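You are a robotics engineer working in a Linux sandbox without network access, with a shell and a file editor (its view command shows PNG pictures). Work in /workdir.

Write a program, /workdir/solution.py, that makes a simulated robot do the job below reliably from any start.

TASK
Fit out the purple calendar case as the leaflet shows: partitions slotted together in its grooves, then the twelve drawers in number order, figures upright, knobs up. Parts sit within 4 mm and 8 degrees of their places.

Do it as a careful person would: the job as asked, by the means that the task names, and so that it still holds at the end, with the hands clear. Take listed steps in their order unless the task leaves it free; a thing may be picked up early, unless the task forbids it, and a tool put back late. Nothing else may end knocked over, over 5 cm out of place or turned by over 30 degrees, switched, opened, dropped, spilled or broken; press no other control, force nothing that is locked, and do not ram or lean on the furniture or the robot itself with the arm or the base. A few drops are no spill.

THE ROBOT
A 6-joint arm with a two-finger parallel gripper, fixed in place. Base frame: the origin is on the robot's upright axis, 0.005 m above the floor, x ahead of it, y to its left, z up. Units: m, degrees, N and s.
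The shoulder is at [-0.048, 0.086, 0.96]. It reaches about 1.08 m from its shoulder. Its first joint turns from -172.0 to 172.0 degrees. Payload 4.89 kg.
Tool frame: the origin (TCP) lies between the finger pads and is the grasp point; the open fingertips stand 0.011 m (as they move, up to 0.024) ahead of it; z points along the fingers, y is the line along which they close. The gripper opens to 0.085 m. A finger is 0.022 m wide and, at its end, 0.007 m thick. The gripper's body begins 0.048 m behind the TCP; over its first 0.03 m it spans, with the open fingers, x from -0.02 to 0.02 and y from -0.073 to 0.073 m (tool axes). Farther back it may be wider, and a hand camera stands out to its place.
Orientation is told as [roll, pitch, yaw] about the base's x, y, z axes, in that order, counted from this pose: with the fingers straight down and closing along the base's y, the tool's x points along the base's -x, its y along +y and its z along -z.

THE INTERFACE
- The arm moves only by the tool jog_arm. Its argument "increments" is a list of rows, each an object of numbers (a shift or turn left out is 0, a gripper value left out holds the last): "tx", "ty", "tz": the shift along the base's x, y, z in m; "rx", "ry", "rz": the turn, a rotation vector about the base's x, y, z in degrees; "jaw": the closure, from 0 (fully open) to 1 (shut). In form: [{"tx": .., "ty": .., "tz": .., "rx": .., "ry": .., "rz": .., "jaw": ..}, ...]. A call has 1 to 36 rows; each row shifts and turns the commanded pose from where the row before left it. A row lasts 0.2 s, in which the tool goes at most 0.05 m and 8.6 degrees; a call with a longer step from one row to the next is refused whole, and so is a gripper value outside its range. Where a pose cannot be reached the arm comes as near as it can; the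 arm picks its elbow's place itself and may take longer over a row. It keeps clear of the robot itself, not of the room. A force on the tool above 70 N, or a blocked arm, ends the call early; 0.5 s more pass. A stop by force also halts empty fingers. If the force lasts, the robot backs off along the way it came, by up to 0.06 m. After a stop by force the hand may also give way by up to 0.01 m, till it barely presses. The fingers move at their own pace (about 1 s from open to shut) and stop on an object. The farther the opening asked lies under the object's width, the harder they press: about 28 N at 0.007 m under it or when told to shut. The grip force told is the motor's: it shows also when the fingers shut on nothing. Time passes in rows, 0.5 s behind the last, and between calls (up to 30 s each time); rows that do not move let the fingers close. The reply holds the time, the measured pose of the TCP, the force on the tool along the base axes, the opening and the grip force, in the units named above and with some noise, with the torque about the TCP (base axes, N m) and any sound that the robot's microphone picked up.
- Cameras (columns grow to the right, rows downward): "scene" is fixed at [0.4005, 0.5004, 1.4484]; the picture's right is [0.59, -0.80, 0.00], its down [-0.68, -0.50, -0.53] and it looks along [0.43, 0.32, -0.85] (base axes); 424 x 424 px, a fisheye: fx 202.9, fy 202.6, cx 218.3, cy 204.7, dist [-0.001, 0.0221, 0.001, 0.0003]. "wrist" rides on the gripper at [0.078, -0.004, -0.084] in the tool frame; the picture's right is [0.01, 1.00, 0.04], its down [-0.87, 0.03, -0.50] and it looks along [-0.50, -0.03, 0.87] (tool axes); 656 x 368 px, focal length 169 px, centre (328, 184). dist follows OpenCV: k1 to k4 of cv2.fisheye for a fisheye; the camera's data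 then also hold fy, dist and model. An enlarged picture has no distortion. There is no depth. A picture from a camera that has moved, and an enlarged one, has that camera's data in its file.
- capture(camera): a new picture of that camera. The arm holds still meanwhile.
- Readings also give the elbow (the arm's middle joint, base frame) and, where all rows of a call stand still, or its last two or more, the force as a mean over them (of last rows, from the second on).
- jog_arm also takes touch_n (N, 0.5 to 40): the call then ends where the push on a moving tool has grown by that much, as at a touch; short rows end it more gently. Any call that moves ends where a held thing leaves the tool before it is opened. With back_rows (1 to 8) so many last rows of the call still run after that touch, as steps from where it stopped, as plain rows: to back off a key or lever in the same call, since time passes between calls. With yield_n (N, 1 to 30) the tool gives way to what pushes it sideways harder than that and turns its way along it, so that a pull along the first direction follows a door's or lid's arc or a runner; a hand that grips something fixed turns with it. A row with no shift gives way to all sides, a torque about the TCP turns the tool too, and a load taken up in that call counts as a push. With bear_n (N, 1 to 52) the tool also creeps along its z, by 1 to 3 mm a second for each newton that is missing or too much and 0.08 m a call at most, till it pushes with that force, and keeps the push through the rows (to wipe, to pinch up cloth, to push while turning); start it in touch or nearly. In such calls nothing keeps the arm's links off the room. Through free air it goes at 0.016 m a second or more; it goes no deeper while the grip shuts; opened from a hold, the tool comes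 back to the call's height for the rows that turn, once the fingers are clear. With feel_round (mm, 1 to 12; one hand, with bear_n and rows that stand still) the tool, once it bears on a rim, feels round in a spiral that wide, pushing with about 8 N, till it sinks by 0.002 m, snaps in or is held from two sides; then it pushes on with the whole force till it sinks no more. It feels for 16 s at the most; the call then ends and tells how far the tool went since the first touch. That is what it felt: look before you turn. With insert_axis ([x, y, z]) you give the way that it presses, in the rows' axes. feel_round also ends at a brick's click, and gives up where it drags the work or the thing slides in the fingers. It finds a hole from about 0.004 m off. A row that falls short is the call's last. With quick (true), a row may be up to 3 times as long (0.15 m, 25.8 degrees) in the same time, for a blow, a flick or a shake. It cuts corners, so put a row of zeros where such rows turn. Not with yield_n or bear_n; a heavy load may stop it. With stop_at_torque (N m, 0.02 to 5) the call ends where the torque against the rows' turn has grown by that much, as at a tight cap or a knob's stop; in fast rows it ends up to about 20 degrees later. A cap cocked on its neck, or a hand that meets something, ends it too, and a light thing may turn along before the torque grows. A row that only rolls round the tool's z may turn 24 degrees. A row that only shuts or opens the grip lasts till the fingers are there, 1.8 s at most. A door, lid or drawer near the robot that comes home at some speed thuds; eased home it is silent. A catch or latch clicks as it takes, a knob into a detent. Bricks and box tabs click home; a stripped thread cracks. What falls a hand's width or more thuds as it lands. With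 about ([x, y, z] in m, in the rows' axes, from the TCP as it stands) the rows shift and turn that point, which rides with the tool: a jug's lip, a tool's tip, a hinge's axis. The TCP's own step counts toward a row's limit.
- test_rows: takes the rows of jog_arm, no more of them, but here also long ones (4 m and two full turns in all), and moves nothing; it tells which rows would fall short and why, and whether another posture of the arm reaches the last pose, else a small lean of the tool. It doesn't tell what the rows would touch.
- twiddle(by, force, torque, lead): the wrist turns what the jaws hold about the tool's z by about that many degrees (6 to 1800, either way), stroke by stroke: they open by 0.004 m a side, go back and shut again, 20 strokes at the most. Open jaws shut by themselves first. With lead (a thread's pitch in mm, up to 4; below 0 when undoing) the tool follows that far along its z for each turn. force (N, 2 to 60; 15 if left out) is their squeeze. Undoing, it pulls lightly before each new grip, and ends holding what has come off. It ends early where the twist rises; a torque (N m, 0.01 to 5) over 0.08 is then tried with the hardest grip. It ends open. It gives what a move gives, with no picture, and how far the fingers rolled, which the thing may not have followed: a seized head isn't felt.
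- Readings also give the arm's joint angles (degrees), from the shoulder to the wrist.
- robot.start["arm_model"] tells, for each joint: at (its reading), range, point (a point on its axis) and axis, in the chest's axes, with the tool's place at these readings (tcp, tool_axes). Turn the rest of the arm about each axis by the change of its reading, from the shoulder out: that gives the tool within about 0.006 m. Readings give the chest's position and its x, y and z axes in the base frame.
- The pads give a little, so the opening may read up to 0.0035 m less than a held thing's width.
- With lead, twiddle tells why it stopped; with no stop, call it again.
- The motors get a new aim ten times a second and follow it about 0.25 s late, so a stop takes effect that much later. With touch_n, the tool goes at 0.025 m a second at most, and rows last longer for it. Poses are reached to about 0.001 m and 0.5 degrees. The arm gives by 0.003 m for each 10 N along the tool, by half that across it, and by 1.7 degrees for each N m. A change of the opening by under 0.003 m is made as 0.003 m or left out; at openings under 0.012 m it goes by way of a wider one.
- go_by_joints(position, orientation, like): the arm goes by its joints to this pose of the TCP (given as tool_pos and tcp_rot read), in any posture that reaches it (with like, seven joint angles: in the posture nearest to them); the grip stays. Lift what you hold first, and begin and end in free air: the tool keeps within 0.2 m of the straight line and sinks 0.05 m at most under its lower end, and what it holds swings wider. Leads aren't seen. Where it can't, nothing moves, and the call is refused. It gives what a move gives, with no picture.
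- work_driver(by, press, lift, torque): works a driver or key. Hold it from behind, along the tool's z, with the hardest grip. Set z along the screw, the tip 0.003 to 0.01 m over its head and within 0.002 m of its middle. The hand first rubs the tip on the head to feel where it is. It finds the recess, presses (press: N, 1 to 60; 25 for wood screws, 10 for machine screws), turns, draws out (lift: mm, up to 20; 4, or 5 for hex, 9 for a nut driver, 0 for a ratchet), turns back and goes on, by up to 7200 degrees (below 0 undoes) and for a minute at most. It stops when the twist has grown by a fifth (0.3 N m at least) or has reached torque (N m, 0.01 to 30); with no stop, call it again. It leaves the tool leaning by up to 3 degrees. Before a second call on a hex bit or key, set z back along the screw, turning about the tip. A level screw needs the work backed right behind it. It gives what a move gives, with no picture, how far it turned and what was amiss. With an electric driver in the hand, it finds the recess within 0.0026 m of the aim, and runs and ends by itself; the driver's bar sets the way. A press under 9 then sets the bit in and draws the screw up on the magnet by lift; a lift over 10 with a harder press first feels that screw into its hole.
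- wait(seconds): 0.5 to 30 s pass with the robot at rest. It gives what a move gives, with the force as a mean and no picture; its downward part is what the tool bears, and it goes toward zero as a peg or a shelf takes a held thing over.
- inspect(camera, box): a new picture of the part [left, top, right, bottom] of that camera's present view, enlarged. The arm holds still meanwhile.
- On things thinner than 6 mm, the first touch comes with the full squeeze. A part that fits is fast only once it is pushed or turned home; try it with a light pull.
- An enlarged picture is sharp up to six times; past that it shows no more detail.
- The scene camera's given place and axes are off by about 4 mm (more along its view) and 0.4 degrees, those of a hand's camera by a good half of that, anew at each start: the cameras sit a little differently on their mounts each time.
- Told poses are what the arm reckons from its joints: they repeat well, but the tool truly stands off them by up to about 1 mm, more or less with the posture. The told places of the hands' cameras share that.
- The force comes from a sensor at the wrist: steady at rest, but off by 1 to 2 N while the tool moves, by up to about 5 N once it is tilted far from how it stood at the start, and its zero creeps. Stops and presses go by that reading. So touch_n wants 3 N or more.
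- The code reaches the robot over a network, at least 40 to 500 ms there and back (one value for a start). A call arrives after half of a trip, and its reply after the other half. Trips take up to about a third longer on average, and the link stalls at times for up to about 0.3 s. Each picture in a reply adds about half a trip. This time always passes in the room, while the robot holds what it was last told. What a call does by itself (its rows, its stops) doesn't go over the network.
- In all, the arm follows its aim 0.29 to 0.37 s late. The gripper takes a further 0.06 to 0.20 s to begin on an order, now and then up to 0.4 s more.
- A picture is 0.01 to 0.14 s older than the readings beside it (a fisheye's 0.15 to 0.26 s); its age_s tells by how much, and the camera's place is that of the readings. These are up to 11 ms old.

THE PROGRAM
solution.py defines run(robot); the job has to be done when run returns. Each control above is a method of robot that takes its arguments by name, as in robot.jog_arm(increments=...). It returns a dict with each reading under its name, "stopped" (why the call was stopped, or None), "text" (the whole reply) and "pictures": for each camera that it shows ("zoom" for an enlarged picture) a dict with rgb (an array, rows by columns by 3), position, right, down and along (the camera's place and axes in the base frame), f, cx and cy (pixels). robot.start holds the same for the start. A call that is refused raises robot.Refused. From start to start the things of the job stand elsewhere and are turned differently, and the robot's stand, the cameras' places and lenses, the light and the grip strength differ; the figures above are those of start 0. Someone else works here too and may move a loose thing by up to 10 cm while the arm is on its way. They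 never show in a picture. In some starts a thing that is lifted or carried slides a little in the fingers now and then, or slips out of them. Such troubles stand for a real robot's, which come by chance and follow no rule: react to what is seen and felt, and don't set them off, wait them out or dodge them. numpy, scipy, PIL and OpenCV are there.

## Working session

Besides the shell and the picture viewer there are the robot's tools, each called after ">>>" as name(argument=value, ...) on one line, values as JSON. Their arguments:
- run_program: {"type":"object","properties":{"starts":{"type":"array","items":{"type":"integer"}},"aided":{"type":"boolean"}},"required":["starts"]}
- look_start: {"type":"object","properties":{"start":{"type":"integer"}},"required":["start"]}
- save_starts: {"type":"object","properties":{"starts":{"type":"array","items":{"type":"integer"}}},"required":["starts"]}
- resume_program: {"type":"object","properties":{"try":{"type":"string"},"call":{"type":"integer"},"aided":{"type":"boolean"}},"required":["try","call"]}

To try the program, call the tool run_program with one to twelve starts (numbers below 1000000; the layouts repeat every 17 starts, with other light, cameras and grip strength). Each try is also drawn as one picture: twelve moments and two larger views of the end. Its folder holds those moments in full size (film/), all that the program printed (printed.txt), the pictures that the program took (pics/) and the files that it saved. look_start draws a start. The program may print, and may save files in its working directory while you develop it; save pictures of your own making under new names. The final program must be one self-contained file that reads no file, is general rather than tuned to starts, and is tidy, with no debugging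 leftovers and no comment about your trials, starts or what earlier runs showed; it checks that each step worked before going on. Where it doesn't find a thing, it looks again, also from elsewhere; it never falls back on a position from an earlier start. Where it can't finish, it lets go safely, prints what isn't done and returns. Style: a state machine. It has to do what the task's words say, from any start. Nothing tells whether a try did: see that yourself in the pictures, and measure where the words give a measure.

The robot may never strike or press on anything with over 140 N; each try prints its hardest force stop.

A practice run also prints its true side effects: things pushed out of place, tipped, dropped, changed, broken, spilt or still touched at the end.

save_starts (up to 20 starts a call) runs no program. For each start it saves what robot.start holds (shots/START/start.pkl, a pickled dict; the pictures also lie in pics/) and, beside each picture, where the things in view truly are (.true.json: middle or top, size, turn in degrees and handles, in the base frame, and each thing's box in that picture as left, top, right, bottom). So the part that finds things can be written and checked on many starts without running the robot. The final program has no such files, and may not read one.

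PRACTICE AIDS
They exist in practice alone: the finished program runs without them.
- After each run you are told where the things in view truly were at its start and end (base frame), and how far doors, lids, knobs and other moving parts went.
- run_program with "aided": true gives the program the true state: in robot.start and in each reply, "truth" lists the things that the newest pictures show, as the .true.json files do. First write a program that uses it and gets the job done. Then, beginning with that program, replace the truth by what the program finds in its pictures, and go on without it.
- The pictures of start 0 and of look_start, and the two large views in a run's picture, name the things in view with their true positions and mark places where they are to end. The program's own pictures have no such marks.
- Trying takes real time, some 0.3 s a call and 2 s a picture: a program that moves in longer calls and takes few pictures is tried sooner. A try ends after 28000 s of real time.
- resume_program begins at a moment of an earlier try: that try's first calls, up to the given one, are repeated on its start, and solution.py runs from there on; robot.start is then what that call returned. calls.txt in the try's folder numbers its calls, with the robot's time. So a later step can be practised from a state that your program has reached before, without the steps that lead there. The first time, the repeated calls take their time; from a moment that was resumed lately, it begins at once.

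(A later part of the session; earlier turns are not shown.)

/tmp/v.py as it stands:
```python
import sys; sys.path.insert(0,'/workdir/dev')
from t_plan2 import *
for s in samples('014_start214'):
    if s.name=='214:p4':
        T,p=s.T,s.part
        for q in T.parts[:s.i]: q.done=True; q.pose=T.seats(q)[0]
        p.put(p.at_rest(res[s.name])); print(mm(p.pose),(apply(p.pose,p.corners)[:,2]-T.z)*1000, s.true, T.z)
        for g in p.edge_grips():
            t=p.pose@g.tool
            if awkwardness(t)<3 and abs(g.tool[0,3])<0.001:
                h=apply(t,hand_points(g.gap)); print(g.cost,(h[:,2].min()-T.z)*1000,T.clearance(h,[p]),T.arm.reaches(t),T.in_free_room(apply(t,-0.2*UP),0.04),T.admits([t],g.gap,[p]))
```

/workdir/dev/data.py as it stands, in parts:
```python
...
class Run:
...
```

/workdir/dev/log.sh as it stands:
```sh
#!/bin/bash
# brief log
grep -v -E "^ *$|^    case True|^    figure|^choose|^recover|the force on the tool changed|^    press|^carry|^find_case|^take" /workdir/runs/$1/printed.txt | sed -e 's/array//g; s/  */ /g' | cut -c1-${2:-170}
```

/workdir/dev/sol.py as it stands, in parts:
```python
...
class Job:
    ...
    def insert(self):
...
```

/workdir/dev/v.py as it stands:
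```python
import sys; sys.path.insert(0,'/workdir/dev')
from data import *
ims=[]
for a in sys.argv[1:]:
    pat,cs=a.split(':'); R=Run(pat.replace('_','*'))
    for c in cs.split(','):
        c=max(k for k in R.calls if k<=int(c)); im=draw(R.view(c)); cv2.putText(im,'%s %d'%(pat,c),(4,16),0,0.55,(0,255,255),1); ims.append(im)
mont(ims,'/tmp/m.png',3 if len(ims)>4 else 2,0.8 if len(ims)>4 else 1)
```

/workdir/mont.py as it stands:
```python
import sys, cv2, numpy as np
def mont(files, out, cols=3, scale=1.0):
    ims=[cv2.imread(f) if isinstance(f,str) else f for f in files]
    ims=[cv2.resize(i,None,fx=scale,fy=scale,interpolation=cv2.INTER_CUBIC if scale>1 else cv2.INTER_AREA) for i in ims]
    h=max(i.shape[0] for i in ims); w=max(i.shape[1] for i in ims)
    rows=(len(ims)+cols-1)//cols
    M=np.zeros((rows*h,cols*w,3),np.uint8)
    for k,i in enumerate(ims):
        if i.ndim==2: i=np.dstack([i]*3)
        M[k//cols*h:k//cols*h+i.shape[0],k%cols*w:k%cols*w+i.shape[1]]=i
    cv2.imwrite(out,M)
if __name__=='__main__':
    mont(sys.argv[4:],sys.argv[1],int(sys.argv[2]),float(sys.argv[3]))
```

>>> run_program(starts=[4003,4005,4009,4010,4011,6001,6002,6003,6004,6005,6006,6012], aided=true)

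```text
start 4003: the program ran to its end; ended at 1352 s after 619 calls; force stops 0; side effects: none; picture: runs/027_start4003/film.png
truly, at the start (base frame, m): purple calendar case middle [0.753, 0.232, 0.756], turned -171.0 degrees; long partition middle [0.624, 0.469, 0.76], turned -113.0 degrees; long partition middle [0.655, 0.432, 0.76], turned -113.0 degrees; short partition middle [0.704, 0.436, 0.76], turned 67.0 degrees; short partition middle [0.744, 0.419, 0.76], turned 67.0 degrees; short partition middle [0.784, 0.403, 0.76], turned 67.0 degrees; day one drawer middle [0.812, 0.058, 0.761], turned 52.0 degrees; day two drawer middle [0.534, -0.1, 0.761], turned 173.0 degrees; day three drawer middle [0.785, -0.138, 0.761], turned 53.0 degrees; day four drawer middle [0.833, -0.009, 0.761], turned 102.0 degrees; day five drawer middle [0.731, 0.029, 0.761], turned -93.0 degrees; day six drawer middle [0.734, -0.081, 0.761], turned -140.0 degrees; day seven drawer middle [0.62, -0.085, 0.761], turned 113.0 degrees; day eight drawer middle [0.606, 0.013, 0.761], turned -90.0 degrees; day nine drawer middle [0.521, 0.121, 0.761], turned 93.0 degrees; day ten drawer middle [0.659, -0.179, 0.761], turned 36.0 degrees
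truly, at the end (base frame, m): purple calendar case middle [0.754, 0.232, 0.756], turned -171.0 degrees; long partition middle [0.758, 0.208, 0.758], turned 9.0 degrees; long partition middle [0.751, 0.256, 0.758], turned -171.0 degrees; short partition middle [0.706, 0.225, 0.758], turned 99.0 degrees; short partition middle [0.754, 0.232, 0.758], turned -81.0 degrees; short partition middle [0.802, 0.24, 0.758], turned -81.0 degrees; day one drawer middle [0.812, 0.058, 0.761], turned 52.0 degrees; day two drawer middle [0.534, -0.1, 0.761], turned 173.0 degrees; day three drawer middle [0.785, -0.138, 0.761], turned 53.0 degrees; day four drawer middle [0.833, -0.009, 0.761], turned 102.0 degrees; day five drawer middle [0.731, 0.029, 0.761], turned -93.0 degrees; day six drawer middle [0.734, -0.081, 0.761], turned -140.0 degrees; day seven drawer middle [0.62, -0.085, 0.761], turned 113.0 degrees; day eight drawer middle [0.606, 0.013, 0.761], turned -90.0 degrees; day nine drawer middle [0.521, 0.121, 0.761], turned 93.0 degrees; day ten drawer middle [0.659, -0.179, 0.761], turned 36.0 degrees

start 4005: the program ran to its end; ended at 2125 s after 795 calls; force stops 0; side effects: none; picture: runs/027_start4005/film.png
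truly, at the start (base frame, m): purple calendar case middle [0.693, 0.275, 0.772], turned 118.0 degrees; long partition middle [0.574, 0.602, 0.776], turned -109.0 degrees; long partition middle [0.615, 0.587, 0.776], turned -109.0 degrees; short partition middle [0.656, 0.572, 0.776], turned 71.0 degrees; short partition middle [0.698, 0.558, 0.776], turned 71.0 degrees; short partition middle [0.739, 0.543, 0.776], turned 71.0 degrees; day one drawer middle [0.749, 0.104, 0.777], turned -158.0 degrees; day two drawer middle [0.773, -0.074, 0.777], turned 77.0 degrees; day three drawer middle [0.991, -0.043, 0.777], turned 58.0 degrees; day four drawer middle [0.876, 0.284, 0.777], turned -118.0 degrees; day five drawer middle [0.914, 0.071, 0.777], turned 25.0 degrees; day six drawer middle [0.844, 0.182, 0.777], turned 92.0 degrees; day seven drawer middle [0.849, -0.012, 0.777], turned 91.0 degrees; day eight drawer middle [0.687, 0.02, 0.777], turned 69.0 degrees; day nine drawer middle [0.671, -0.086, 0.777], turned 179.0 degrees; day ten drawer middle [0.76, -0.151, 0.777], turned 47.0 degrees
truly, at the end (base frame, m): purple calendar case middle [0.706, 0.252, 0.772], turned 118.0 degrees; long partition middle [0.683, 0.241, 0.774], turned 118.0 degrees; long partition middle [0.727, 0.264, 0.774], turned 118.0 degrees; short partition middle [0.681, 0.296, 0.774], turned 28.0 degrees; short partition middle [0.705, 0.252, 0.774], turned 28.0 degrees; short partition middle [0.728, 0.209, 0.774], turned 28.0 degrees; day one drawer middle [0.749, 0.104, 0.777], turned -158.0 degrees; day two drawer middle [0.773, -0.074, 0.777], turned 77.0 degrees; day three drawer middle [0.991, -0.043, 0.777], turned 58.0 degrees; day four drawer middle [0.876,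 0.284, 0.777], turned -118.0 degrees; day five drawer middle [0.914, 0.071, 0.777], turned 25.0 degrees; day six drawer middle [0.848, 0.177, 0.777], turned 96.0 degrees; day seven drawer middle [0.849, -0.012, 0.777], turned 91.0 degrees; day eight drawer middle [0.687, 0.02, 0.777], turned 69.0 degrees; day nine drawer middle [0.671, -0.086, 0.777], turned 179.0 degrees; day ten drawer middle [0.76, -0.151, 0.777], turned 47.0 degrees

start 4009: the program ran to its end; ended at 795 s after 286 calls; force stops 0; side effects: none; picture: runs/027_start4009/film.png
truly, at the start (base frame, m): purple calendar case middle [0.796, 0.25, 0.756], turned -104.0 degrees; long partition middle [0.682, 0.526, 0.759], turned -95.0 degrees; long partition middle [0.724, 0.522, 0.759], turned -95.0 degrees; short partition middle [0.767, 0.518, 0.759], turned 85.0 degrees; short partition middle [0.81, 0.515, 0.759], turned 85.0 degrees; short partition middle [0.852, 0.511, 0.759], turned 85.0 degrees; day one drawer middle [0.949, -0.047, 0.761], turned 10.0 degrees; day two drawer middle [0.601, -0.1, 0.761], turned 144.0 degrees; day three drawer middle [0.957, 0.15, 0.761], turned -57.0 degrees; day four drawer middle [0.882, -0.179, 0.761], turned 176.0 degrees; day five drawer middle [0.651, 0.105, 0.761], turned 82.0 degrees; day six drawer middle [0.667, 0.296, 0.761], turned -139.0 degrees; day seven drawer middle [0.627, 0.233, 0.761], turned -118.0 degrees; day eight drawer middle [0.964, -0.168, 0.761], turned 88.0 degrees; day nine drawer middle [0.649, -0.135, 0.761], turned 52.0 degrees; day ten drawer middle [0.795, 0.033, 0.761], turned 103.0 degrees
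truly, at the end (base frame, m): purple calendar case middle [0.797, 0.25, 0.756], turned -104.0 degrees; long partition middle [0.761, 0.376, 0.753], turned -9.0 degrees; long partition middle [0.773, 0.256, 0.757], turned -104.0 degrees; short partition middle [0.768, 0.518, 0.759], turned 85.0 degrees; short partition middle [0.809, 0.515, 0.759], turned 85.0 degrees; short partition middle [0.852, 0.511, 0.759], turned 85.0 degrees; day one drawer middle [0.949, -0.047, 0.761], turned 10.0 degrees; day two drawer middle [0.601, -0.1, 0.761], turned 144.0 degrees; day three drawer middle [0.957, 0.15, 0.761], turned -57.0 degrees; day four drawer middle [0.882, -0.179, 0.761], turned 176.0 degrees; day five drawer middle [0.651, 0.105, 0.761], turned 82.0 degrees; day six drawer middle [0.667, 0.296, 0.761], turned -139.0 degrees; day seven drawer middle [0.627, 0.233, 0.761], turned -118.0 degrees; day eight drawer middle [0.964, -0.168, 0.761], turned 88.0 degrees; day nine drawer middle [0.649, -0.135, 0.761], turned 52.0 degrees; day ten drawer middle [0.795, 0.033, 0.761], turned 103.0 degrees

start 4010: the program ran to its end; ended at 1026 s after 489 calls; force stops 0; side effects: none; picture: runs/027_start4010/film.png
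truly, at the start (base frame, m): purple calendar case middle [0.683, 0.182, 0.768], turned -87.0 degrees; long partition middle [0.599, 0.451, 0.771], turned -107.0 degrees; long partition middle [0.639, 0.439, 0.771], turned -107.0 degrees; short partition middle [0.679, 0.421, 0.771], turned 73.0 degrees; short partition middle [0.719, 0.408, 0.771], turned 73.0 degrees; short partition middle [0.76, 0.396, 0.771], turned 73.0 degrees; day one drawer middle [0.621, -0.096, 0.772], turned 113.0 degrees; day two drawer middle [0.691, -0.166, 0.772], turned 97.0 degrees; day three drawer middle [0.798, -0.051, 0.772], turned -180.0 degrees; day four drawer middle [0.626, 0.017, 0.772], turned -126.0 degrees; day five drawer middle [0.867, 0.027, 0.772], turned 114.0 degrees; day six drawer middle [0.543, 0.129, 0.772], turned 121.0 degrees; day seven drawer middle [0.565, -0.153, 0.772], turned 99.0 degrees; day eight drawer middle [0.769, -0.243, 0.772], turned -11.0 degrees; day nine drawer middle [0.921, -0.021, 0.772], turned 100.0 degrees; day ten drawer middle [0.561, -0.034, 0.772], turned -55.0 degrees
truly, at the end (base frame, m): purple calendar case middle [0.684, 0.182, 0.768], turned -87.0 degrees; long partition middle [0.708, 0.183, 0.769], turned 93.0 degrees; long partition middle [0.66, 0.181, 0.769], turned 93.0 degrees; short partition middle [0.686, 0.134, 0.769], turned 3.0 degrees; short partition middle [0.684, 0.182, 0.769], turned 3.0 degrees; short partition middle [0.681, 0.23, 0.769], turned 3.0 degrees; day one drawer middle [0.621, -0.096, 0.772], turned 113.0 degrees; day two drawer middle [0.691, -0.166, 0.772], turned 97.0 degrees; day three drawer middle [0.798, -0.051, 0.772], turned -180.0 degrees; day four drawer middle [0.626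, 0.017, 0.772], turned -126.0 degrees; day five drawer middle [0.867, 0.027, 0.772], turned 114.0 degrees; day six drawer middle [0.54, 0.129, 0.772], turned 119.0 degrees; day seven drawer middle [0.565, -0.153, 0.772], turned 99.0 degrees; day eight drawer middle [0.769, -0.243, 0.772], turned -11.0 degrees; day nine drawer middle [0.921, -0.021, 0.772], turned 100.0 degrees; day ten drawer middle [0.561, -0.034, 0.772], turned -55.0 degrees

start 4011: the program ran to its end; ended at 816 s after 389 calls; force stops 0; side effects: none; picture: runs/027_start4011/film.png
truly, at the start (base frame, m): purple calendar case middle [0.735, 0.316, 0.763], turned -77.0 degrees; long partition middle [0.695, 0.6, 0.766], turned -88.0 degrees; long partition middle [0.74, 0.601, 0.766], turned -88.0 degrees; short partition middle [0.785, 0.603, 0.766], turned 92.0 degrees; short partition middle [0.83, 0.605, 0.766], turned 92.0 degrees; short partition middle [0.876, 0.606, 0.766], turned 92.0 degrees; day one drawer middle [0.712, -0.08, 0.768], turned 29.0 degrees; day two drawer middle [0.755, 0.069, 0.768], turned -101.0 degrees; day three drawer middle [0.928, -0.081, 0.768], turned 95.0 degrees; day four drawer middle [0.6, 0.063, 0.768], turned 56.0 degrees; day five drawer middle [0.599, 0.155, 0.768], turned -55.0 degrees; day six drawer middle [0.627, -0.138, 0.768], turned 108.0 degrees; day seven drawer middle [0.889, 0.147, 0.768], turned 179.0 degrees; day eight drawer middle [0.874, 0.399, 0.768], turned -125.0 degrees; day nine drawer middle [0.876, 0.072, 0.768], turned 132.0 degrees; day ten drawer middle [0.699, 0.142, 0.768], turned -82.0 degrees
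truly, at the end (base frame, m): purple calendar case middle [0.735, 0.316, 0.763], turned -76.0 degrees; long partition middle [0.76, 0.322, 0.764], turned -76.0 degrees; long partition middle [0.71, 0.31, 0.764], turned 104.0 degrees; short partition middle [0.747, 0.267, 0.764], turned 13.0 degrees; short partition middle [0.735, 0.316, 0.764], turned -166.0 degrees; short partition middle [0.723, 0.366, 0.764], turned -166.0 degrees; day one drawer middle [0.712, -0.08, 0.768], turned 29.0 degrees; day two drawer middle [0.755, 0.069, 0.768], turned -101.0 degrees; day three drawer middle [0.928, -0.081, 0.768], turned 95.0 degrees; day four drawer middle [0.6, 0.063, 0.768], turned 56.0 degrees; day five drawer middle [0.599, 0.155, 0.768], turned -55.0 degrees; day six drawer middle [0.627, -0.138, 0.768], turned 108.0 degrees; day seven drawer middle [0.889, 0.147, 0.768], turned 179.0 degrees; day eight drawer middle [0.874, 0.399, 0.768], turned -125.0 degrees; day nine drawer middle [0.876, 0.072, 0.768], turned 132.0 degrees; day ten drawer middle [0.699, 0.142, 0.768], turned -82.0 degrees

start 6001: the program ran to its end; ended at 1124 s after 498 calls; force stops 0; side effects: none; picture: runs/027_start6001/film.png
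truly, at the start (base frame, m): purple calendar case middle [0.697, 0.336, 0.76], turned -157.0 degrees; long partition middle [0.638, 0.575, 0.764], turned -70.0 degrees; long partition middle [0.682, 0.591, 0.764], turned -70.0 degrees; short partition middle [0.725, 0.607, 0.764], turned 110.0 degrees; short partition middle [0.769, 0.623, 0.764], turned 110.0 degrees; short partition middle [0.812, 0.639, 0.764], turned 110.0 degrees; day one drawer middle [0.679, -0.13, 0.765], turned -102.0 degrees; day two drawer middle [0.846, 0.05, 0.765], turned -139.0 degrees; day three drawer middle [0.826, -0.033, 0.765], turned -128.0 degrees; day four drawer middle [0.871, 0.233, 0.765], turned -90.0 degrees; day five drawer middle [0.803, 0.15, 0.765], turned -54.0 degrees; day six drawer middle [0.908, -0.067, 0.765], turned 170.0 degrees; day seven drawer middle [0.903, 0.16, 0.765], turned 178.0 degrees; day eight drawer middle [0.589, 0.083, 0.765], turned -1.0 degrees; day nine drawer middle [0.909, 0.32, 0.765], turned -104.0 degrees; day ten drawer middle [0.694, 0.175, 0.765], turned -64.0 degrees
truly, at the end (base frame, m): purple calendar case middle [0.697, 0.336, 0.76], turned -157.0 degrees; long partition middle [0.707, 0.312, 0.762], turned 23.0 degrees; long partition middle [0.686, 0.36, 0.762], turned 23.0 degrees; short partition middle [0.648, 0.315, 0.762], turned 113.0 degrees; short partition middle [0.697, 0.336, 0.762], turned 113.0 degrees; short partition middle [0.745, 0.357, 0.762], turned 113.0 degrees; day one drawer middle [0.679, -0.13, 0.765], turned -102.0 degrees; day two drawer middle [0.846, 0.05, 0.765], turned -139.0 degrees; day three drawer middle [0.826, -0.033, 0.765], turned -128.0 degrees; day four drawer middle [0.871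, 0.233, 0.765], turned -90.0 degrees; day five drawer middle [0.803, 0.15, 0.765], turned -54.0 degrees; day seven drawer middle [0.903, 0.16, 0.765], turned 178.0 degrees; day eight drawer middle [0.589, 0.083, 0.765], turned -1.0 degrees; day nine drawer middle [0.909, 0.32, 0.765], turned -104.0 degrees; day ten drawer middle [0.694, 0.175, 0.765], turned -64.0 degrees; day eleven drawer middle [0.616, 0.152, 0.765], turned 98.0 degrees

start 6002: the program ran to its end; ended at 1682 s after 697 calls; force stops 0; side effects: none; picture: runs/027_start6002/film.png
truly, at the start (base frame, m): purple calendar case middle [0.677, 0.255, 0.771], turned -103.0 degrees; long partition middle [0.677, 0.567, 0.775], turned -102.0 degrees; long partition middle [0.718, 0.559, 0.775], turned -102.0 degrees; short partition middle [0.759, 0.55, 0.775], turned 78.0 degrees; short partition middle [0.801, 0.542, 0.775], turned 78.0 degrees; short partition middle [0.842, 0.533, 0.775], turned 78.0 degrees; day one drawer middle [0.831, 0.354, 0.776], turned 163.0 degrees; day two drawer middle [0.558, 0.065, 0.776], turned 78.0 degrees; day three drawer middle [0.55, -0.12, 0.776], turned 15.0 degrees; day four drawer middle [0.557, -0.021, 0.776], turned -149.0 degrees; day five drawer middle [0.793, -0.081, 0.776], turned 157.0 degrees; day six drawer middle [0.686, 0.013, 0.776], turned -71.0 degrees; day seven drawer middle [0.799, 0.036, 0.776], turned 121.0 degrees; day eight drawer middle [0.812, 0.171, 0.776], turned 120.0 degrees; day nine drawer middle [0.534, 0.401, 0.776], turned -169.0 degrees; day ten drawer middle [0.688, -0.169, 0.776], turned -8.0 degrees
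truly, at the end (base frame, m): purple calendar case middle [0.677, 0.255, 0.771], turned -104.0 degrees; long partition middle [0.701, 0.249, 0.773], turned -104.0 degrees; long partition middle [0.654, 0.26, 0.773], turned 76.0 degrees; short partition middle [0.666, 0.208, 0.773], turned 166.0 degrees; short partition middle [0.678, 0.254, 0.773], turned 166.0 degrees; short partition middle [0.689, 0.301, 0.773], turned 167.0 degrees; day one drawer middle [0.831, 0.354, 0.776], turned 163.0 degrees; day two drawer middle [0.558, 0.065, 0.776], turned 78.0 degrees; day three drawer middle [0.55, -0.12, 0.776], turned 15.0 degrees; day four drawer middle [0.557, -0.021, 0.776], turned -149.0 degrees; day five drawer middle [0.793, -0.081, 0.776], turned 157.0 degrees; day six drawer middle [0.686, 0.013, 0.776], turned -71.0 degrees; day seven drawer middle [0.799, 0.036, 0.776], turned 121.0 degrees; day eight drawer middle [0.812, 0.171, 0.776], turned 120.0 degrees; day nine drawer middle [0.534, 0.401, 0.776], turned -169.0 degrees; day ten drawer middle [0.688, -0.169, 0.776], turned -8.0 degrees

start 6003: the program ran to its end; ended at 1928 s after 820 calls; force stops 0; side effects: none; picture: runs/027_start6003/film.png
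truly, at the start (base frame, m): purple calendar case middle [0.676, 0.22, 0.772], turned -174.0 degrees; long partition middle [0.563, 0.46, 0.776], turned -68.0 degrees; long partition middle [0.606, 0.477, 0.776], turned -68.0 degrees; short partition middle [0.649, 0.494, 0.776], turned 112.0 degrees; short partition middle [0.691, 0.511, 0.776], turned 112.0 degrees; short partition middle [0.734, 0.529, 0.776], turned 112.0 degrees; day one drawer middle [0.805, -0.096, 0.777], turned 99.0 degrees; day two drawer middle [0.653, -0.135, 0.777], turned 125.0 degrees; day three drawer middle [0.487, -0.179, 0.777], turned 141.0 degrees; day four drawer middle [0.587, 0.061, 0.777], turned -155.0 degrees; day five drawer middle [0.499, 0.193, 0.777], turned 148.0 degrees; day six drawer middle [0.577, -0.043, 0.777], turned -100.0 degrees; day seven drawer middle [0.56, -0.198, 0.777], turned -58.0 degrees; day eight drawer middle [0.497, 0.321, 0.777], turned -81.0 degrees; day nine drawer middle [0.473, -0.067, 0.777], turned -146.0 degrees; day ten drawer middle [0.474, 0.066, 0.777], turned -76.0 degrees
truly, at the end (base frame, m): purple calendar case middle [0.679, 0.217, 0.772], turned -174.0 degrees; long partition middle [0.682, 0.191, 0.774], turned 6.0 degrees; long partition middle [0.677, 0.243, 0.774], turned -174.0 degrees; short partition middle [0.628, 0.211, 0.774], turned 96.0 degrees; short partition middle [0.679, 0.217, 0.774], turned -84.0 degrees; short partition middle [0.731, 0.223, 0.774], turned 96.0 degrees; day two drawer middle [0.653, -0.135, 0.777], turned 125.0 degrees; day three drawer middle [0.487, -0.179, 0.777], turned 141.0 degrees; day four drawer middle [0.587, 0.061, 0.777], turned -155.0 degrees; day five drawer middle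 [0.499, 0.193, 0.777], turned 148.0 degrees; day six drawer middle [0.577, -0.043, 0.777], turned -100.0 degrees; day seven drawer middle [0.56, -0.198, 0.777], turned -58.0 degrees; day eight drawer middle [0.491, 0.328, 0.777], turned -75.0 degrees; day nine drawer middle [0.473, -0.067, 0.777], turned -146.0 degrees; day ten drawer middle [0.474, 0.066, 0.777], turned -76.0 degrees; day eleven drawer middle [0.673, 0.054, 0.777], turned -124.0 degrees

start 6004: the program ran to its end; ended at 740 s after 348 calls; force stops 0; side effects: none; picture: runs/027_start6004/film.png
truly, at the start (base frame, m): purple calendar case middle [0.689, 0.121, 0.754], turned -99.0 degrees; long partition middle [0.58, 0.491, 0.758], turned -121.0 degrees; long partition middle [0.617, 0.468, 0.758], turned -121.0 degrees; short partition middle [0.655, 0.445, 0.758], turned 59.0 degrees; short partition middle [0.693, 0.422, 0.758], turned 59.0 degrees; short partition middle [0.745, 0.377, 0.752], turned 60.0 degrees; day one drawer middle [0.502, -0.196, 0.759], turned -137.0 degrees; day two drawer middle [0.698, -0.04, 0.759], turned -53.0 degrees; day three drawer middle [0.738, -0.119, 0.759], turned -74.0 degrees; day four drawer middle [0.688, -0.325, 0.759], turned -134.0 degrees; day five drawer middle [0.835, -0.262, 0.759], turned 75.0 degrees; day six drawer middle [0.752, -0.262, 0.759], turned -3.0 degrees; day seven drawer middle [0.831, 0.203, 0.759], turned 112.0 degrees; day eight drawer middle [0.984, -0.126, 0.759], turned -177.0 degrees; day nine drawer middle [0.529, 0.209, 0.759], turned -72.0 degrees; day ten drawer middle [0.553, -0.027, 0.759], turned 145.0 degrees
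truly, at the end (base frame, m): purple calendar case middle [0.689, 0.121, 0.754], turned -99.0 degrees; long partition middle [0.714, 0.117, 0.756], turned -99.0 degrees; long partition middle [0.664, 0.125, 0.756], turned -99.0 degrees; short partition middle [0.68, 0.072, 0.756], turned -9.0 degrees; short partition middle [0.689, 0.121, 0.756], turned -9.0 degrees; short partition middle [0.697, 0.17, 0.756], turned -9.0 degrees; day one drawer middle [0.502, -0.196, 0.759], turned -137.0 degrees; day two drawer middle [0.698, -0.04, 0.759], turned -53.0 degrees; day three drawer middle [0.738, -0.119, 0.759], turned -74.0 degrees; day four drawer middle [0.688, -0.325, 0.759], turned -134.0 degrees; day five drawer middle [0.835, -0.262, 0.759], turned 75.0 degrees; day six drawer middle [0.752, -0.262, 0.759], turned -3.0 degrees; day seven drawer middle [0.831, 0.203, 0.759], turned 112.0 degrees; day eight drawer middle [0.984, -0.126, 0.759], turned -177.0 degrees; day nine drawer middle [0.529, 0.209, 0.759], turned -72.0 degrees; day ten drawer middle [0.553, -0.027, 0.759], turned 145.0 degrees

start 6005: the program ran to its end; ended at 1111 s after 459 calls; force stops 0; side effects: none; picture: runs/027_start6005/film.png
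truly, at the start (base frame, m): purple calendar case middle [0.749, 0.146, 0.769], turned -174.0 degrees; long partition middle [0.54, 0.367, 0.773], turned -93.0 degrees; long partition middle [0.583, 0.365, 0.773], turned -93.0 degrees; short partition middle [0.626, 0.364, 0.773], turned 87.0 degrees; short partition middle [0.669, 0.362, 0.773], turned 87.0 degrees; short partition middle [0.712, 0.36, 0.773], turned 87.0 degrees; day one drawer middle [0.818, -0.164, 0.774], turned -2.0 degrees; day two drawer middle [0.587, 0.034, 0.774], turned 160.0 degrees; day three drawer middle [0.577, -0.185, 0.774], turned 112.0 degrees; day four drawer middle [0.495, -0.366, 0.774], turned 62.0 degrees; day five drawer middle [0.648, -0.19, 0.774], turned -101.0 degrees; day six drawer middle [0.783, 0.0, 0.774], turned -107.0 degrees; day seven drawer middle [0.485, -0.228, 0.774], turned -153.0 degrees; day eight drawer middle [0.496, 0.072, 0.774], turned 171.0 degrees; day nine drawer middle [0.658, 0.002, 0.774], turned 113.0 degrees; day ten drawer middle [0.652, -0.083, 0.774], turned 155.0 degrees
truly, at the end (base frame, m): purple calendar case middle [0.75, 0.145, 0.769], turned -174.0 degrees; long partition middle [0.753, 0.121, 0.771], turned 6.0 degrees; long partition middle [0.748, 0.17, 0.771], turned 6.0 degrees; short partition middle [0.702, 0.141, 0.771], turned 96.0 degrees; short partition middle [0.75, 0.146, 0.771], turned 96.0 degrees; short partition middle [0.799, 0.151, 0.771], turned -84.0 degrees; day one drawer middle [0.818, -0.164, 0.774], turned -2.0 degrees; day two drawer middle [0.587, 0.034, 0.774], turned 160.0 degrees; day three drawer middle [0.577, -0.185, 0.774], turned 112.0 degrees; day four drawer middle [0.495, -0.366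, 0.774], turned 62.0 degrees; day five drawer middle [0.648, -0.19, 0.774], turned -101.0 degrees; day six drawer middle [0.783, 0.0, 0.774], turned -107.0 degrees; day seven drawer middle [0.485, -0.228, 0.774], turned -153.0 degrees; day eight drawer middle [0.496, 0.072, 0.774], turned 171.0 degrees; day nine drawer middle [0.658, 0.002, 0.774], turned 113.0 degrees; day ten drawer middle [0.652, -0.083, 0.774], turned 155.0 degrees

start 6006: the program ran to its end; ended at 1064 s after 473 calls; force stops 0; side effects: none; picture: runs/027_start6006/film.png
truly, at the start (base frame, m): purple calendar case middle [0.721, 0.321, 0.755], turned -89.0 degrees; long partition middle [0.582, 0.596, 0.759], turned -105.0 degrees; long partition middle [0.627, 0.585, 0.759], turned -105.0 degrees; short partition middle [0.671, 0.573, 0.759], turned 75.0 degrees; short partition middle [0.715, 0.561, 0.759], turned 75.0 degrees; short partition middle [0.759, 0.55, 0.759], turned 75.0 degrees; day one drawer middle [0.563, 0.141, 0.76], turned -27.0 degrees; day two drawer middle [0.911, 0.353, 0.76], turned 16.0 degrees; day three drawer middle [0.593, 0.224, 0.76], turned 104.0 degrees; day four drawer middle [1.023, 0.034, 0.76], turned -54.0 degrees; day five drawer middle [0.732, -0.031, 0.76], turned -35.0 degrees; day seven drawer middle [0.783, 0.141, 0.76], turned -134.0 degrees; day eight drawer middle [0.66, 0.09, 0.76], turned 102.0 degrees; day nine drawer middle [0.802, -0.148, 0.76], turned 73.0 degrees; day ten drawer middle [0.895, 0.06, 0.76], turned -152.0 degrees; day eleven drawer middle [0.58, -0.137, 0.76], turned 112.0 degrees
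truly, at the end (base frame, m): purple calendar case middle [0.721, 0.32, 0.755], turned -89.0 degrees; long partition middle [0.747, 0.32, 0.757], turned -89.0 degrees; long partition middle [0.695, 0.319, 0.757], turned 91.0 degrees; short partition middle [0.721, 0.32, 0.757], turned 1.0 degrees; short partition middle [0.722, 0.268, 0.757], turned 1.0 degrees; short partition middle [0.72, 0.371, 0.757], turned 1.0 degrees; day one drawer middle [0.563, 0.141, 0.76], turned -27.0 degrees; day two drawer middle [0.911, 0.353, 0.76], turned 16.0 degrees; day three drawer middle [0.593, 0.224, 0.76], turned 104.0 degrees; day four drawer middle [1.023, 0.034, 0.76], turned -54.0 degrees; day five drawer middle [0.732, -0.031, 0.76], turned -35.0 degrees; day six drawer middle [0.946, -0.12, 0.76], turned -11.0 degrees; day seven drawer middle [0.783, 0.141, 0.76], turned -134.0 degrees; day eight drawer middle [0.66, 0.09, 0.76], turned 102.0 degrees; day nine drawer middle [0.802, -0.148, 0.76], turned 73.0 degrees; day ten drawer middle [0.895, 0.06, 0.76], turned -152.0 degrees

start 6012: the program ran to its end; ended at 1723 s after 636 calls; force stops 0; side effects: none; picture: runs/027_start6012/film.png
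truly, at the start (base frame, m): purple calendar case middle [0.73, 0.297, 0.771], turned -85.0 degrees; long partition middle [0.712, 0.529, 0.774], turned -68.0 degrees; long partition middle [0.757, 0.541, 0.774], turned -67.0 degrees; short partition middle [0.796, 0.564, 0.774], turned 112.0 degrees; short partition middle [0.837, 0.581, 0.774], turned 112.0 degrees; short partition middle [0.879, 0.598, 0.774], turned 112.0 degrees; day one drawer middle [0.983, 0.005, 0.776], turned 39.0 degrees; day two drawer middle [0.866, 0.062, 0.776], turned -1.0 degrees; day three drawer middle [0.759, 0.093, 0.776], turned 95.0 degrees; day four drawer middle [0.855, -0.128, 0.776], turned -68.0 degrees; day five drawer middle [0.768, 0.028, 0.776], turned -94.0 degrees; day six drawer middle [0.691, -0.101, 0.776], turned 162.0 degrees; day seven drawer middle [0.668, 0.001, 0.776], turned 95.0 degrees; day eight drawer middle [0.648, 0.104, 0.776], turned 135.0 degrees; day nine drawer middle [0.594, 0.011, 0.776], turned -151.0 degrees; day ten drawer middle [0.888, 0.185, 0.776], turned -55.0 degrees
truly, at the end (base frame, m): purple calendar case middle [0.718, 0.289, 0.771], turned -80.0 degrees; long partition middle [0.689, 0.289, 0.795], turned -80.0 degrees; long partition middle [0.692, 0.287, 0.794], turned -80.0 degrees; short partition middle [0.798, 0.564, 0.774], turned 113.0 degrees; short partition middle [0.839, 0.582, 0.774], turned 113.0 degrees; short partition middle [0.881, 0.599, 0.774], turned 113.0 degrees; day one drawer middle [0.983, 0.005, 0.776], turned 39.0 degrees; day two drawer middle [0.866, 0.062, 0.776], turned -1.0 degrees; day three drawer middle [0.759, 0.093, 0.776], turned 95.0 degrees; day four drawer middle [0.855,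 -0.128, 0.776], turned -68.0 degrees; day five drawer middle [0.768, 0.028, 0.776], turned -94.0 degrees; day six drawer middle [0.691, -0.101, 0.776], turned 162.0 degrees; day seven drawer middle [0.668, 0.001, 0.776], turned 95.0 degrees; day eight drawer middle [0.648, 0.104, 0.776], turned 135.0 degrees; day nine drawer middle [0.594, 0.011, 0.776], turned -151.0 degrees; day ten drawer middle [0.888, 0.185, 0.776], turned -55.0 degrees
```

```bash
cd /workdir; python3 dev/story.py 027_ | cut -c1-900
```

```text
== 003 DROP S70(.68>90) body/0/90 S102(1.0>90) body/0/90 S132(.96>90) body/0/90 S161(.98>90) scoop/57/0 set12 sl38.9 sl3.7 ins41 !INSE200 sl38.9 !REGR220 S235(.9>64) face/60/0 sl-1.0 ins3 ck275
 DROP S305(1.04>90) body/0/90 set-4 S335(1.04>90) scoop/57/0 set7 sl1.4 ck377
 ck401
 DROP S431(.82>9) tip/0/9 S463(.64 .85>12) tip/0/12 S485(.71>11) face/11/0 sl0.3 ck522
 DROP S552(1.17>90) body/0/90 set-3 S581(1.11>90) scoop/45/0 set9 sl0.7 ins3 ck618

== 005 DROP S70(1.1>68) scoop/37/0 sl-0.4 ck105
 DROP S155(.62 .28 .68>0) ck186
 ck214
 DROP S244(.87>0) ck272
 DROP S412(12x .51>None) !SEAR412 S535(12x .52>None) !SEAR535 S658(12x .57>95) body/5/90 !TAKE668 S794(12x .51>None) !SEAR794 GIVEUP
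== 009 DROP S67(.91>45) scoop/26/0 sl0.3 ck107
 DROP S137(.72>89) body/18/90 !SET_153 S168(.7>159) body/69/90 !APPR168 S181(.79>159) body/69/90 !APPR181 S194(.79>159) body/69/90 !APPR194 S207(.79>159) body/69/90 !APPR207 S220(.78>159) body/69/90 !APPR220 S233(.78>159) body/69/90 !APPR233 S246(.78>159) body/69/90 !APPR246 S259(.78>159) body/69/90 !APPR259 S272(.78>159) body/69/90 !APPR272 S285(.78>159) body/69/90 !APPR285 GIVEUP
== 010 DROP S70(1.04>90) tip/0/90 S92(1.02>90) body/0/90 S124(1.06>90) body/0/90 S156(1.08>92) body/3/90 S185(.93>123) body/36/90 S215(.99>90) scoop/57/0 set8 sl1.4 ck256
 DROP S284(.81>0) ck312
 ck339
 DROP S369(.87>9) firm/4/0 S401(.83>0) ck429
 DROP S457(.87>0) ck488

== 011 DROP S66(.88>0) ck89
 DROP S119(.69>13) firm/8/0 sl-0.2 ck161
 firm/15/0 ins3 ck211
 DROP S241(.89>0) ck271
 firm/15/0 DROP S318(1.23>89) body/8/90 S346(1.19>90) scoop/59/0 set7 sl-1.4 ck388

== 001 DROP S70(.74>0) ck98
 DROP S124(1.08>98) body/14/90 S153(1.03>90) tip/0/90 S175(1.03>90) body/0/90 S207(1.02>90) scoop/45/0 set10 sl2.7 ck249
 firm/0/0 ck294
 DROP S321(.85>0) !APPR324 S338(.84>0) ck369
 firm/0/0 !APPR390 S400(>0) DROP S428(1.14>90) body/0/90 S460(1.08>90) scoop/57/0 set7 sl-3.4 ck497

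== 002 DROP S70(.72>24) firm/14/0 sl-1.9 ck109
 !CARRslip115 S131(.87>0) ck160
 !CARRslip172 S197(.47 .78>0) ck220
 DROP S248(1.11>94) body/12/90 set5 S280(1.12>90) scoop/59/0 set9 sl2.0 ck318
 DROP S348(1.05>90) body/0/90 S376(1.13>90) tip/0/90 !APPR379 S393(1.13>90) tip/0/90 S415(1.15>90) body/0/90 S445(1.12>90) tip/0/90 S467(1.13>90) tip/0/90 !APPR470 S484(1.13>90) tip/0/90 S506(1.13>90) body/0/90 S538(1.13>90) tip/0/90 !APPR541 S555(1.14>90) tip/0/90 S577(1.14>90) body/0/90 S606(1.13>90) tip/0/90 S628(1.14>90) body/0/90 S656(1.15>90) scoop/45/0 set10 sl1.8 ck696

== 003 DROP S70(.87>87) tip/0/87 S92(.89>89) body/13/90 S120(1.05>92) body/3/90 S148(1.03>92) body/3/90 set4 S180(.97>121) body/35/90 S209(1.11>90) scoop/59/0 set5 sl0.0 ck246
 DROP S276(.87>0) ck307
 ck335
 DROP S365(1.22>91) body/9/90 S396(1.13>90) tip/0/90 S418(1.13>90) tip/0/90 S440(1.15>90) tip/0/90 S462(1.06>90) tip/0/90 S484(1.14>90) tip/0/90 S506(1.14>90) body/0/90 S538(1.16>115) body/31/90 S568(1.05>90) body/0/90 S600(1.0>146) tip/0/146 S621(1.05>90) tip/0/90 S643(1.18>90) body/20/90 S673(1.1>112) tip/15/112 S694(1.05>90) body/20/90 S725(1.19>90) scoop/59/0 set6 sl1.5 ck760
 DROP S790(1.06>0) ck819

== 004 DROP S68(.78>0) ck98
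 DROP S128(.88>10) firm/7/0 sl-0.9 ck170
 ck195
 DROP S224(.68>0) ins5 ck253
 DROP S280(1.1>90) body/0/90 S309(1.1>90) scoop/45/0 set12 sl0.5 ck347

== 005 DROP S67(1.16>90) body/0/90 S96(1.01>90) scoop/57/0 set6 sl0.2 ck136
 DROP S166(1.2>90) body/0/90 S195(1.02>90) scoop/57/0 set7 sl5.2 sl0.8 ck246
 ck269
 DROP S296(1.21>90) body/0/90 S328(1.14>90) scoop/57/0 set4 sl-0.0 ck367
 DROP S393(1.18>87) body/8/90 S422(1.13>90) scoop/57/0 set6 sl2.3 ck458

== 006 DROP S67(.77>0) ck91
 DROP S121(1.19>90) body/0/90 set4 S149(1.04>90) scoop/57/0 set6 sl-0.5 ck185
 ck210
 DROP S240(1.13>90) tip/0/90 S272(.44 .77>0) firm/0/0 ck330
 S364(.52 .05 1.18>91) body/8/90 S394(1.15>90) scoop/57/0 set6 sl0.9 DROP S433(.82>4) firm/4/0 sl0.0 ck472

== 012 DROP S79(.6 .68>0) firm/0/0 ins61 !INSE130 set-59 !SET_134 S258(12x .65>44) tip/45/44 S389(12x .46>None) !SEAR389 S512(12x .56>None) !SEAR512 S635(12x .55>None) !SEAR635 GIVEUP
```

```bash
cd /workdir && dev/log.sh 027_start4005 200 | sed -n '/check 2[0-9][0-9] 272/,$p' | grep -v "note_part \[\]" | head -60; echo; dev/log.sh 027_start4009 220 | sed -n '/check [0-9]* 107/,$p' | head -28
```

```text
check 264 272 
 refit 1.0 [ 0.8 3.2 -0.03 -0. 0. -0.04]
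approach 272 275 CARRY firm c2 yaw70/28 tilt0/0 lean0->0
!! DROP a short partition 9 9
CARRY: dropped
!! recover 287 a short partition 0.0 [669.7 317.2 900.4]
 note_part [(0.5, [684.0, 298.0, 796.0])]
 note_part [(0.1, [496.0, 506.0, 870.0])]
 note_part [(0.51, [707.0, 255.0, 798.0])]
 note_part [(0.07, [661.0, 409.0, 862.0])]
 note_part [(0.49, [701.0, 251.0, 798.0])]
 note_part [(0.17, [655.0, 218.0, 805.0])]
 note_part [(0.35, [1019.0, 189.0, 761.0])]
 note_part [(0.0, [662.0, -88.0, 823.0])]
 note_part [(0.0, [770.0, -78.0, 852.0])]
 note_part [(0.36, [755.0, 282.0, 795.0])]
 note_part [(0.37, [1024.0, 436.0, 753.0])]
 note_part [(0.29, [660.0, 337.0, 792.0])]
search 288 412 ('!!', False, [([0.67, 0.318, 0.774], 28.0, 0, [0.753, 0.795])])
SEARCH: a short partition isn't in view
!! recover 412 a short partition 0.0852 [603. 540.5 958. ]
 note_part [(0.49, [684.0, 298.0, 798.0])]
 note_part [(0.36, [660.0, 337.0, 790.0])]
 note_part [(0.44, [670.0, 317.0, 774.0])]
 note_part [(0.14, [482.0, 538.0, 909.0])]
 note_part [(0.33, [664.0, 229.0, 781.0])]
 note_part [(0.38, [663.0, 225.0, 795.0])]
 note_part [(0.52, [1033.0, 101.0, 767.0])]
 note_part [(0.0, [565.0, -107.0, 744.0])]
 note_part [(0.0, [906.0, -78.0, 824.0])]
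 note_part [(0.24, [691.0, 276.0, 815.0])]
 note_part [(0.39, [1033.0, 704.0, 806.0])]
 note_part [(0.09, [460.0, 771.0, 745.0])]
search 412 535 ('!!', False, [([0.67, 0.318, 0.774], 28.0, 0, [0.753, 0.795])])
SEARCH: a short partition isn't in view
!! recover 535 a short partition 0.0852 [540.1 580.4 955.1]
 note_part [(0.48, [709.0, 251.0, 793.0])]
 note_part [(0.08, [665.0, 406.0, 857.0])]
 note_part [(0.54, [684.0, 298.0, 796.0])]
 note_part [(0.32, [660.0, 338.0, 791.0])]
 note_part [(0.57, [708.0, 255.0, 796.0])]
 note_part [(0.38, [663.0, 229.0, 793.0])]
 note_part [(0.38, [1039.0, 101.0, 755.0])]
 note_part [(0.0, [581.0, -62.0, 728.0])]
 note_part [(0.0, [772.0, -127.0, 847.0])]
 note_part [(0.24, [1002.0, 359.0, 816.0])]
 note_part [(0.25, [958.0, 434.0, 831.0])]
 note_part [(0.4, [660.0, 340.0, 796.0])]
search 535 658 ('!!', (([707.77, 254.8 , 795.58]), 95), [([0.694, 0.274, 0.774], 28.0, 0, [0.753, 0.795])])
 refit 0.44 [-0.17 0.03 -0.03 0.01 0.03 0. ]
approach 658 661 SET_DOWN body c1 yaw28/13 tilt5/0 lean95->90
TAKE: a short partition isn't between the fingers
!! recover 668 a short partition 0.0032 [706.5 255.4 811.5]
 note_part [(0.32, [721.0, 229.0, 790.0])]
 note_part [(0.0, [526.0, 595.0, 755.0])]
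 note_part [(0.51, [719.0, 233.0, 798.0])]
 note_part [(0.34, [669.0, 314.0, 793.0])]
 note_part [(0.51, [721.0, 230.0, 793.0])]
 note_part [(0.39, [675.0, 207.0, 793.0])]
 note_part [(0.4, [1041.0, 102.0, 753.0])]

check 99 107 
 refit 1.0 [ 0.46 -0.01 0.01 0. 0. 0.14]
approach 107 110 CARRY firm c4 yaw85/76 tilt0/0 lean0->0
!! DROP a long partition 7 10
CARRY: dropped
!! recover 122 a long partition 0.0 [810.5 242.6 881.8]
 note_part [(0.72, [811.0, 307.0, 768.0])]
search 123 137 ('!!', (([811.44, 306.71, 768.09]), 89), [([0.811, 0.307, 0.768], -100.0, 89, [0.737, 0.8])])
 refit 0.88 [ 0.15 -0.22 -0.33 -0.03 -0.08 0.07]
approach 137 140 SET_DOWN body c23 yaw-100/16 tilt18/0 lean89->90
 [call 153 stopped in row 16: the held thing left the tool; the command [1.1, 0.6, 0.4] [-0.09, 0.15, 0.01] 0.0 ]
set_down 148 153 [-0.78 0.27 -0.58 -0.1 0.11 0.18]
SET_DOWN: a long partition isn't between the fingers
!! recover 153 a long partition 0.0 [717.6 352.7 800.9]
 note_part [(0.7, [761.0, 376.0, 753.0])]
search 154 168 ('!!', (([760.59, 375.56, 752.74]), 159), [([0.761, 0.376, 0.753], -9.0, 159, [0.733, 0.773])])
approach 168 168 SET_DOWN body c23 yaw-9/16 tilt69/0 lean159->90
APPROACH: the hand can't get at a long partition
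!! recover 168 a long partition 0.0848 [740.9 339.8 936.9]
 note_part [(0.79, [761.0, 376.0, 753.0])]
search 168 181 ('!!', (([760.92, 375.59, 752.76]), 159), [([0.761, 0.376, 0.753], -9.0, 159, [0.733, 0.773])])
approach 181 181 SET_DOWN body c23 yaw-9/16 tilt69/0 lean159->90
APPROACH: the hand can't get at a long partition
!! recover 181 a long partition 0.0848 [713. 380.1 938.6]
 note_part [(0.79, [761.0, 375.0, 753.0])]
search 181 194 ('!!', (([760.99, 375.44, 752.73]), 159), [([0.761, 0.376, 0.753], -9.0, 159, [0.733, 0.773])])
approach 194 194 SET_DOWN body c23 yaw-9/16 tilt69/0 lean159->90
APPROACH: the hand can't get at a long partition
```

```bash
cd /workdir && dev/log.sh 027_start6012 220 | grep -v "note_part \[\]" | head -60
```

```text
measure_case 2 16 (([729.73, 297.23, 795.41, 0. , 0. , -84.86]), np.float64(216.53097863100692), ([-0.85, -1.08, 2.3 , -0.05, -0.09, -0.14]))
find_front 16 18 
survey 18 40 
 refit 1.0 [-0.32 -2.59 0.09 -0. 0. -0.01]
approach 40 43 CARRY firm c4 yaw-67/-85 tilt0/0 lean0->0
!! DROP a long partition 9 9
CARRY: dropped
!! recover 54 a long partition 0.0 [702.2 311.3 902.7]
 note_part [(0.6, [703.0, 297.0, 794.0])]
 note_part [(0.68, [716.0, 531.0, 775.0])]
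search 55 79 ('!!', (([716.41, 530.93, 775.16]), 0), [([0.714, 0.53, 0.774], -67.0, 0, [0.752, 0.796])])
 refit 0.98 [-0.44 -2.59 0.02 -0. 0. 0.12]
approach 79 82 DRAW firm c3 yaw-67/-67 tilt0/0 lean0->0
draw 87 109 
 refit 1.0 [-0.23 -0.16 0.03 -0. 0. 0.02]
approach 109 112 CARRY firm c4 yaw-67/-85 tilt0/0 lean0->0
 case False [0. 0. 0.]
 refit_held 0.96 [-0. -0.26 -0. -0. 0. 0.11]
 refit_held 0.92 [-0. -0.11 -0. -0. 0. 0.01]
insert 128 130 [-0.03 1.18 61.16 0.1 -0. 0.15]
INSERT: a long partition caught on an edge
!! recover 130 a long partition 0.0029 [688.4 299.2 862.7]
set_down 130 134 [ 37.57 -58.76 17.76 0. 0. -44.85]
SET_DOWN: a long partition is stuck
!! recover 134 a long partition 0.0181 [688.2 299.2 917.7]
 note_part [(0.47, [687.0, 289.0, 794.0])]
 note_part [(0.2, [874.0, 569.0, 793.0])]
 note_part [(0.22, [665.0, 283.0, 764.0])]
 note_part [(0.12, [1000.0, 476.0, 798.0])]
 note_part [(0.26, [478.0, 316.0, 744.0])]
 note_part [(0.06, [759.0, 181.0, 763.0])]
 note_part [(0.39, [989.0, 224.0, 755.0])]
 note_part [(0.0, [491.0, -58.0, 744.0])]
 note_part [(0.0, [864.0, -107.0, 876.0])]
 note_part [(0.37, [1005.0, 419.0, 756.0])]
 note_part [(0.65, [998.0, 408.0, 767.0])]
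 note_part [(0.26, [828.0, 561.0, 793.0])]
search 134 258 ('!!', (([998.37, 407.87, 767.04]), 44), [([0.692, 0.287, 0.794], -80.0, 14, [0.75, 0.838])])
 refit 0.56 [ 0.02 0.06 -0.12 0.01 0.01 0.02]
approach 258 261 DRAG tip c63 yaw0/-0 tilt45/45 lean44->44
drag 261 265 
 note_part [(0.35, [1072.0, 403.0, 827.0])]
 note_part [(0.46, [903.0, 580.0, 785.0])]
 note_part [(0.32, [1059.0, 304.0, 826.0])]
 note_part [(0.26, [878.0, 631.0, 787.0])]
 note_part [(0.32, [475.0, 407.0, 744.0])]
 note_part [(0.07, [759.0, 182.0, 762.0])]
 note_part [(0.41, [1002.0, 222.0, 758.0])]
 note_part [(0.0, [491.0, -56.0, 744.0])]
 note_part [(0.0, [862.0, -109.0, 848.0])]
 note_part [(0.33, [999.0, 227.0, 765.0])]
 note_part [(0.14, [855.0, 613.0, 793.0])]
 note_part [(0.25, [827.0, 560.0, 796.0])]
search 265 389 ('!!', False, [([0.692, 0.287, 0.794], -80.0, 14, [0.75, 0.838])])
SEARCH: a long partition isn't in view
!! recover 389 a long partition 0.0851 [590.6 555.8 953.4]
 note_part [(0.37, [1007.0, 322.0, 769.0])]
 note_part [(0.23, [864.0, 621.0, 777.0])]
 note_part [(0.32, [1058.0, 301.0, 827.0])]
 note_part [(0.38, [904.0, 573.0, 785.0])]
```

```bash
cd /workdir && python3 - <<'EOF'
import sys; sys.path.insert(0,'dev')
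from data import *
R=Run('027*4005'); print([c for c in R.calls if 285<c<300]); R=Run('027*6012'); print([c for c in R.calls if 54<c<70 or 236<c<250]); R=Run('027*4009'); print([c for c in R.calls if 153<c<170])
EOF
python3 dev/v.py 027_4005:290,293 027_6012:57,60,240 027_4009:160 2>&1 | tail -3
```

```text
[291, 292, 294, 296, 298]
[58, 59, 61, 63, 65, 67, 69, 238, 240, 242, 244, 246, 248]
[157, 158, 160, 162, 164, 166, 168]
```

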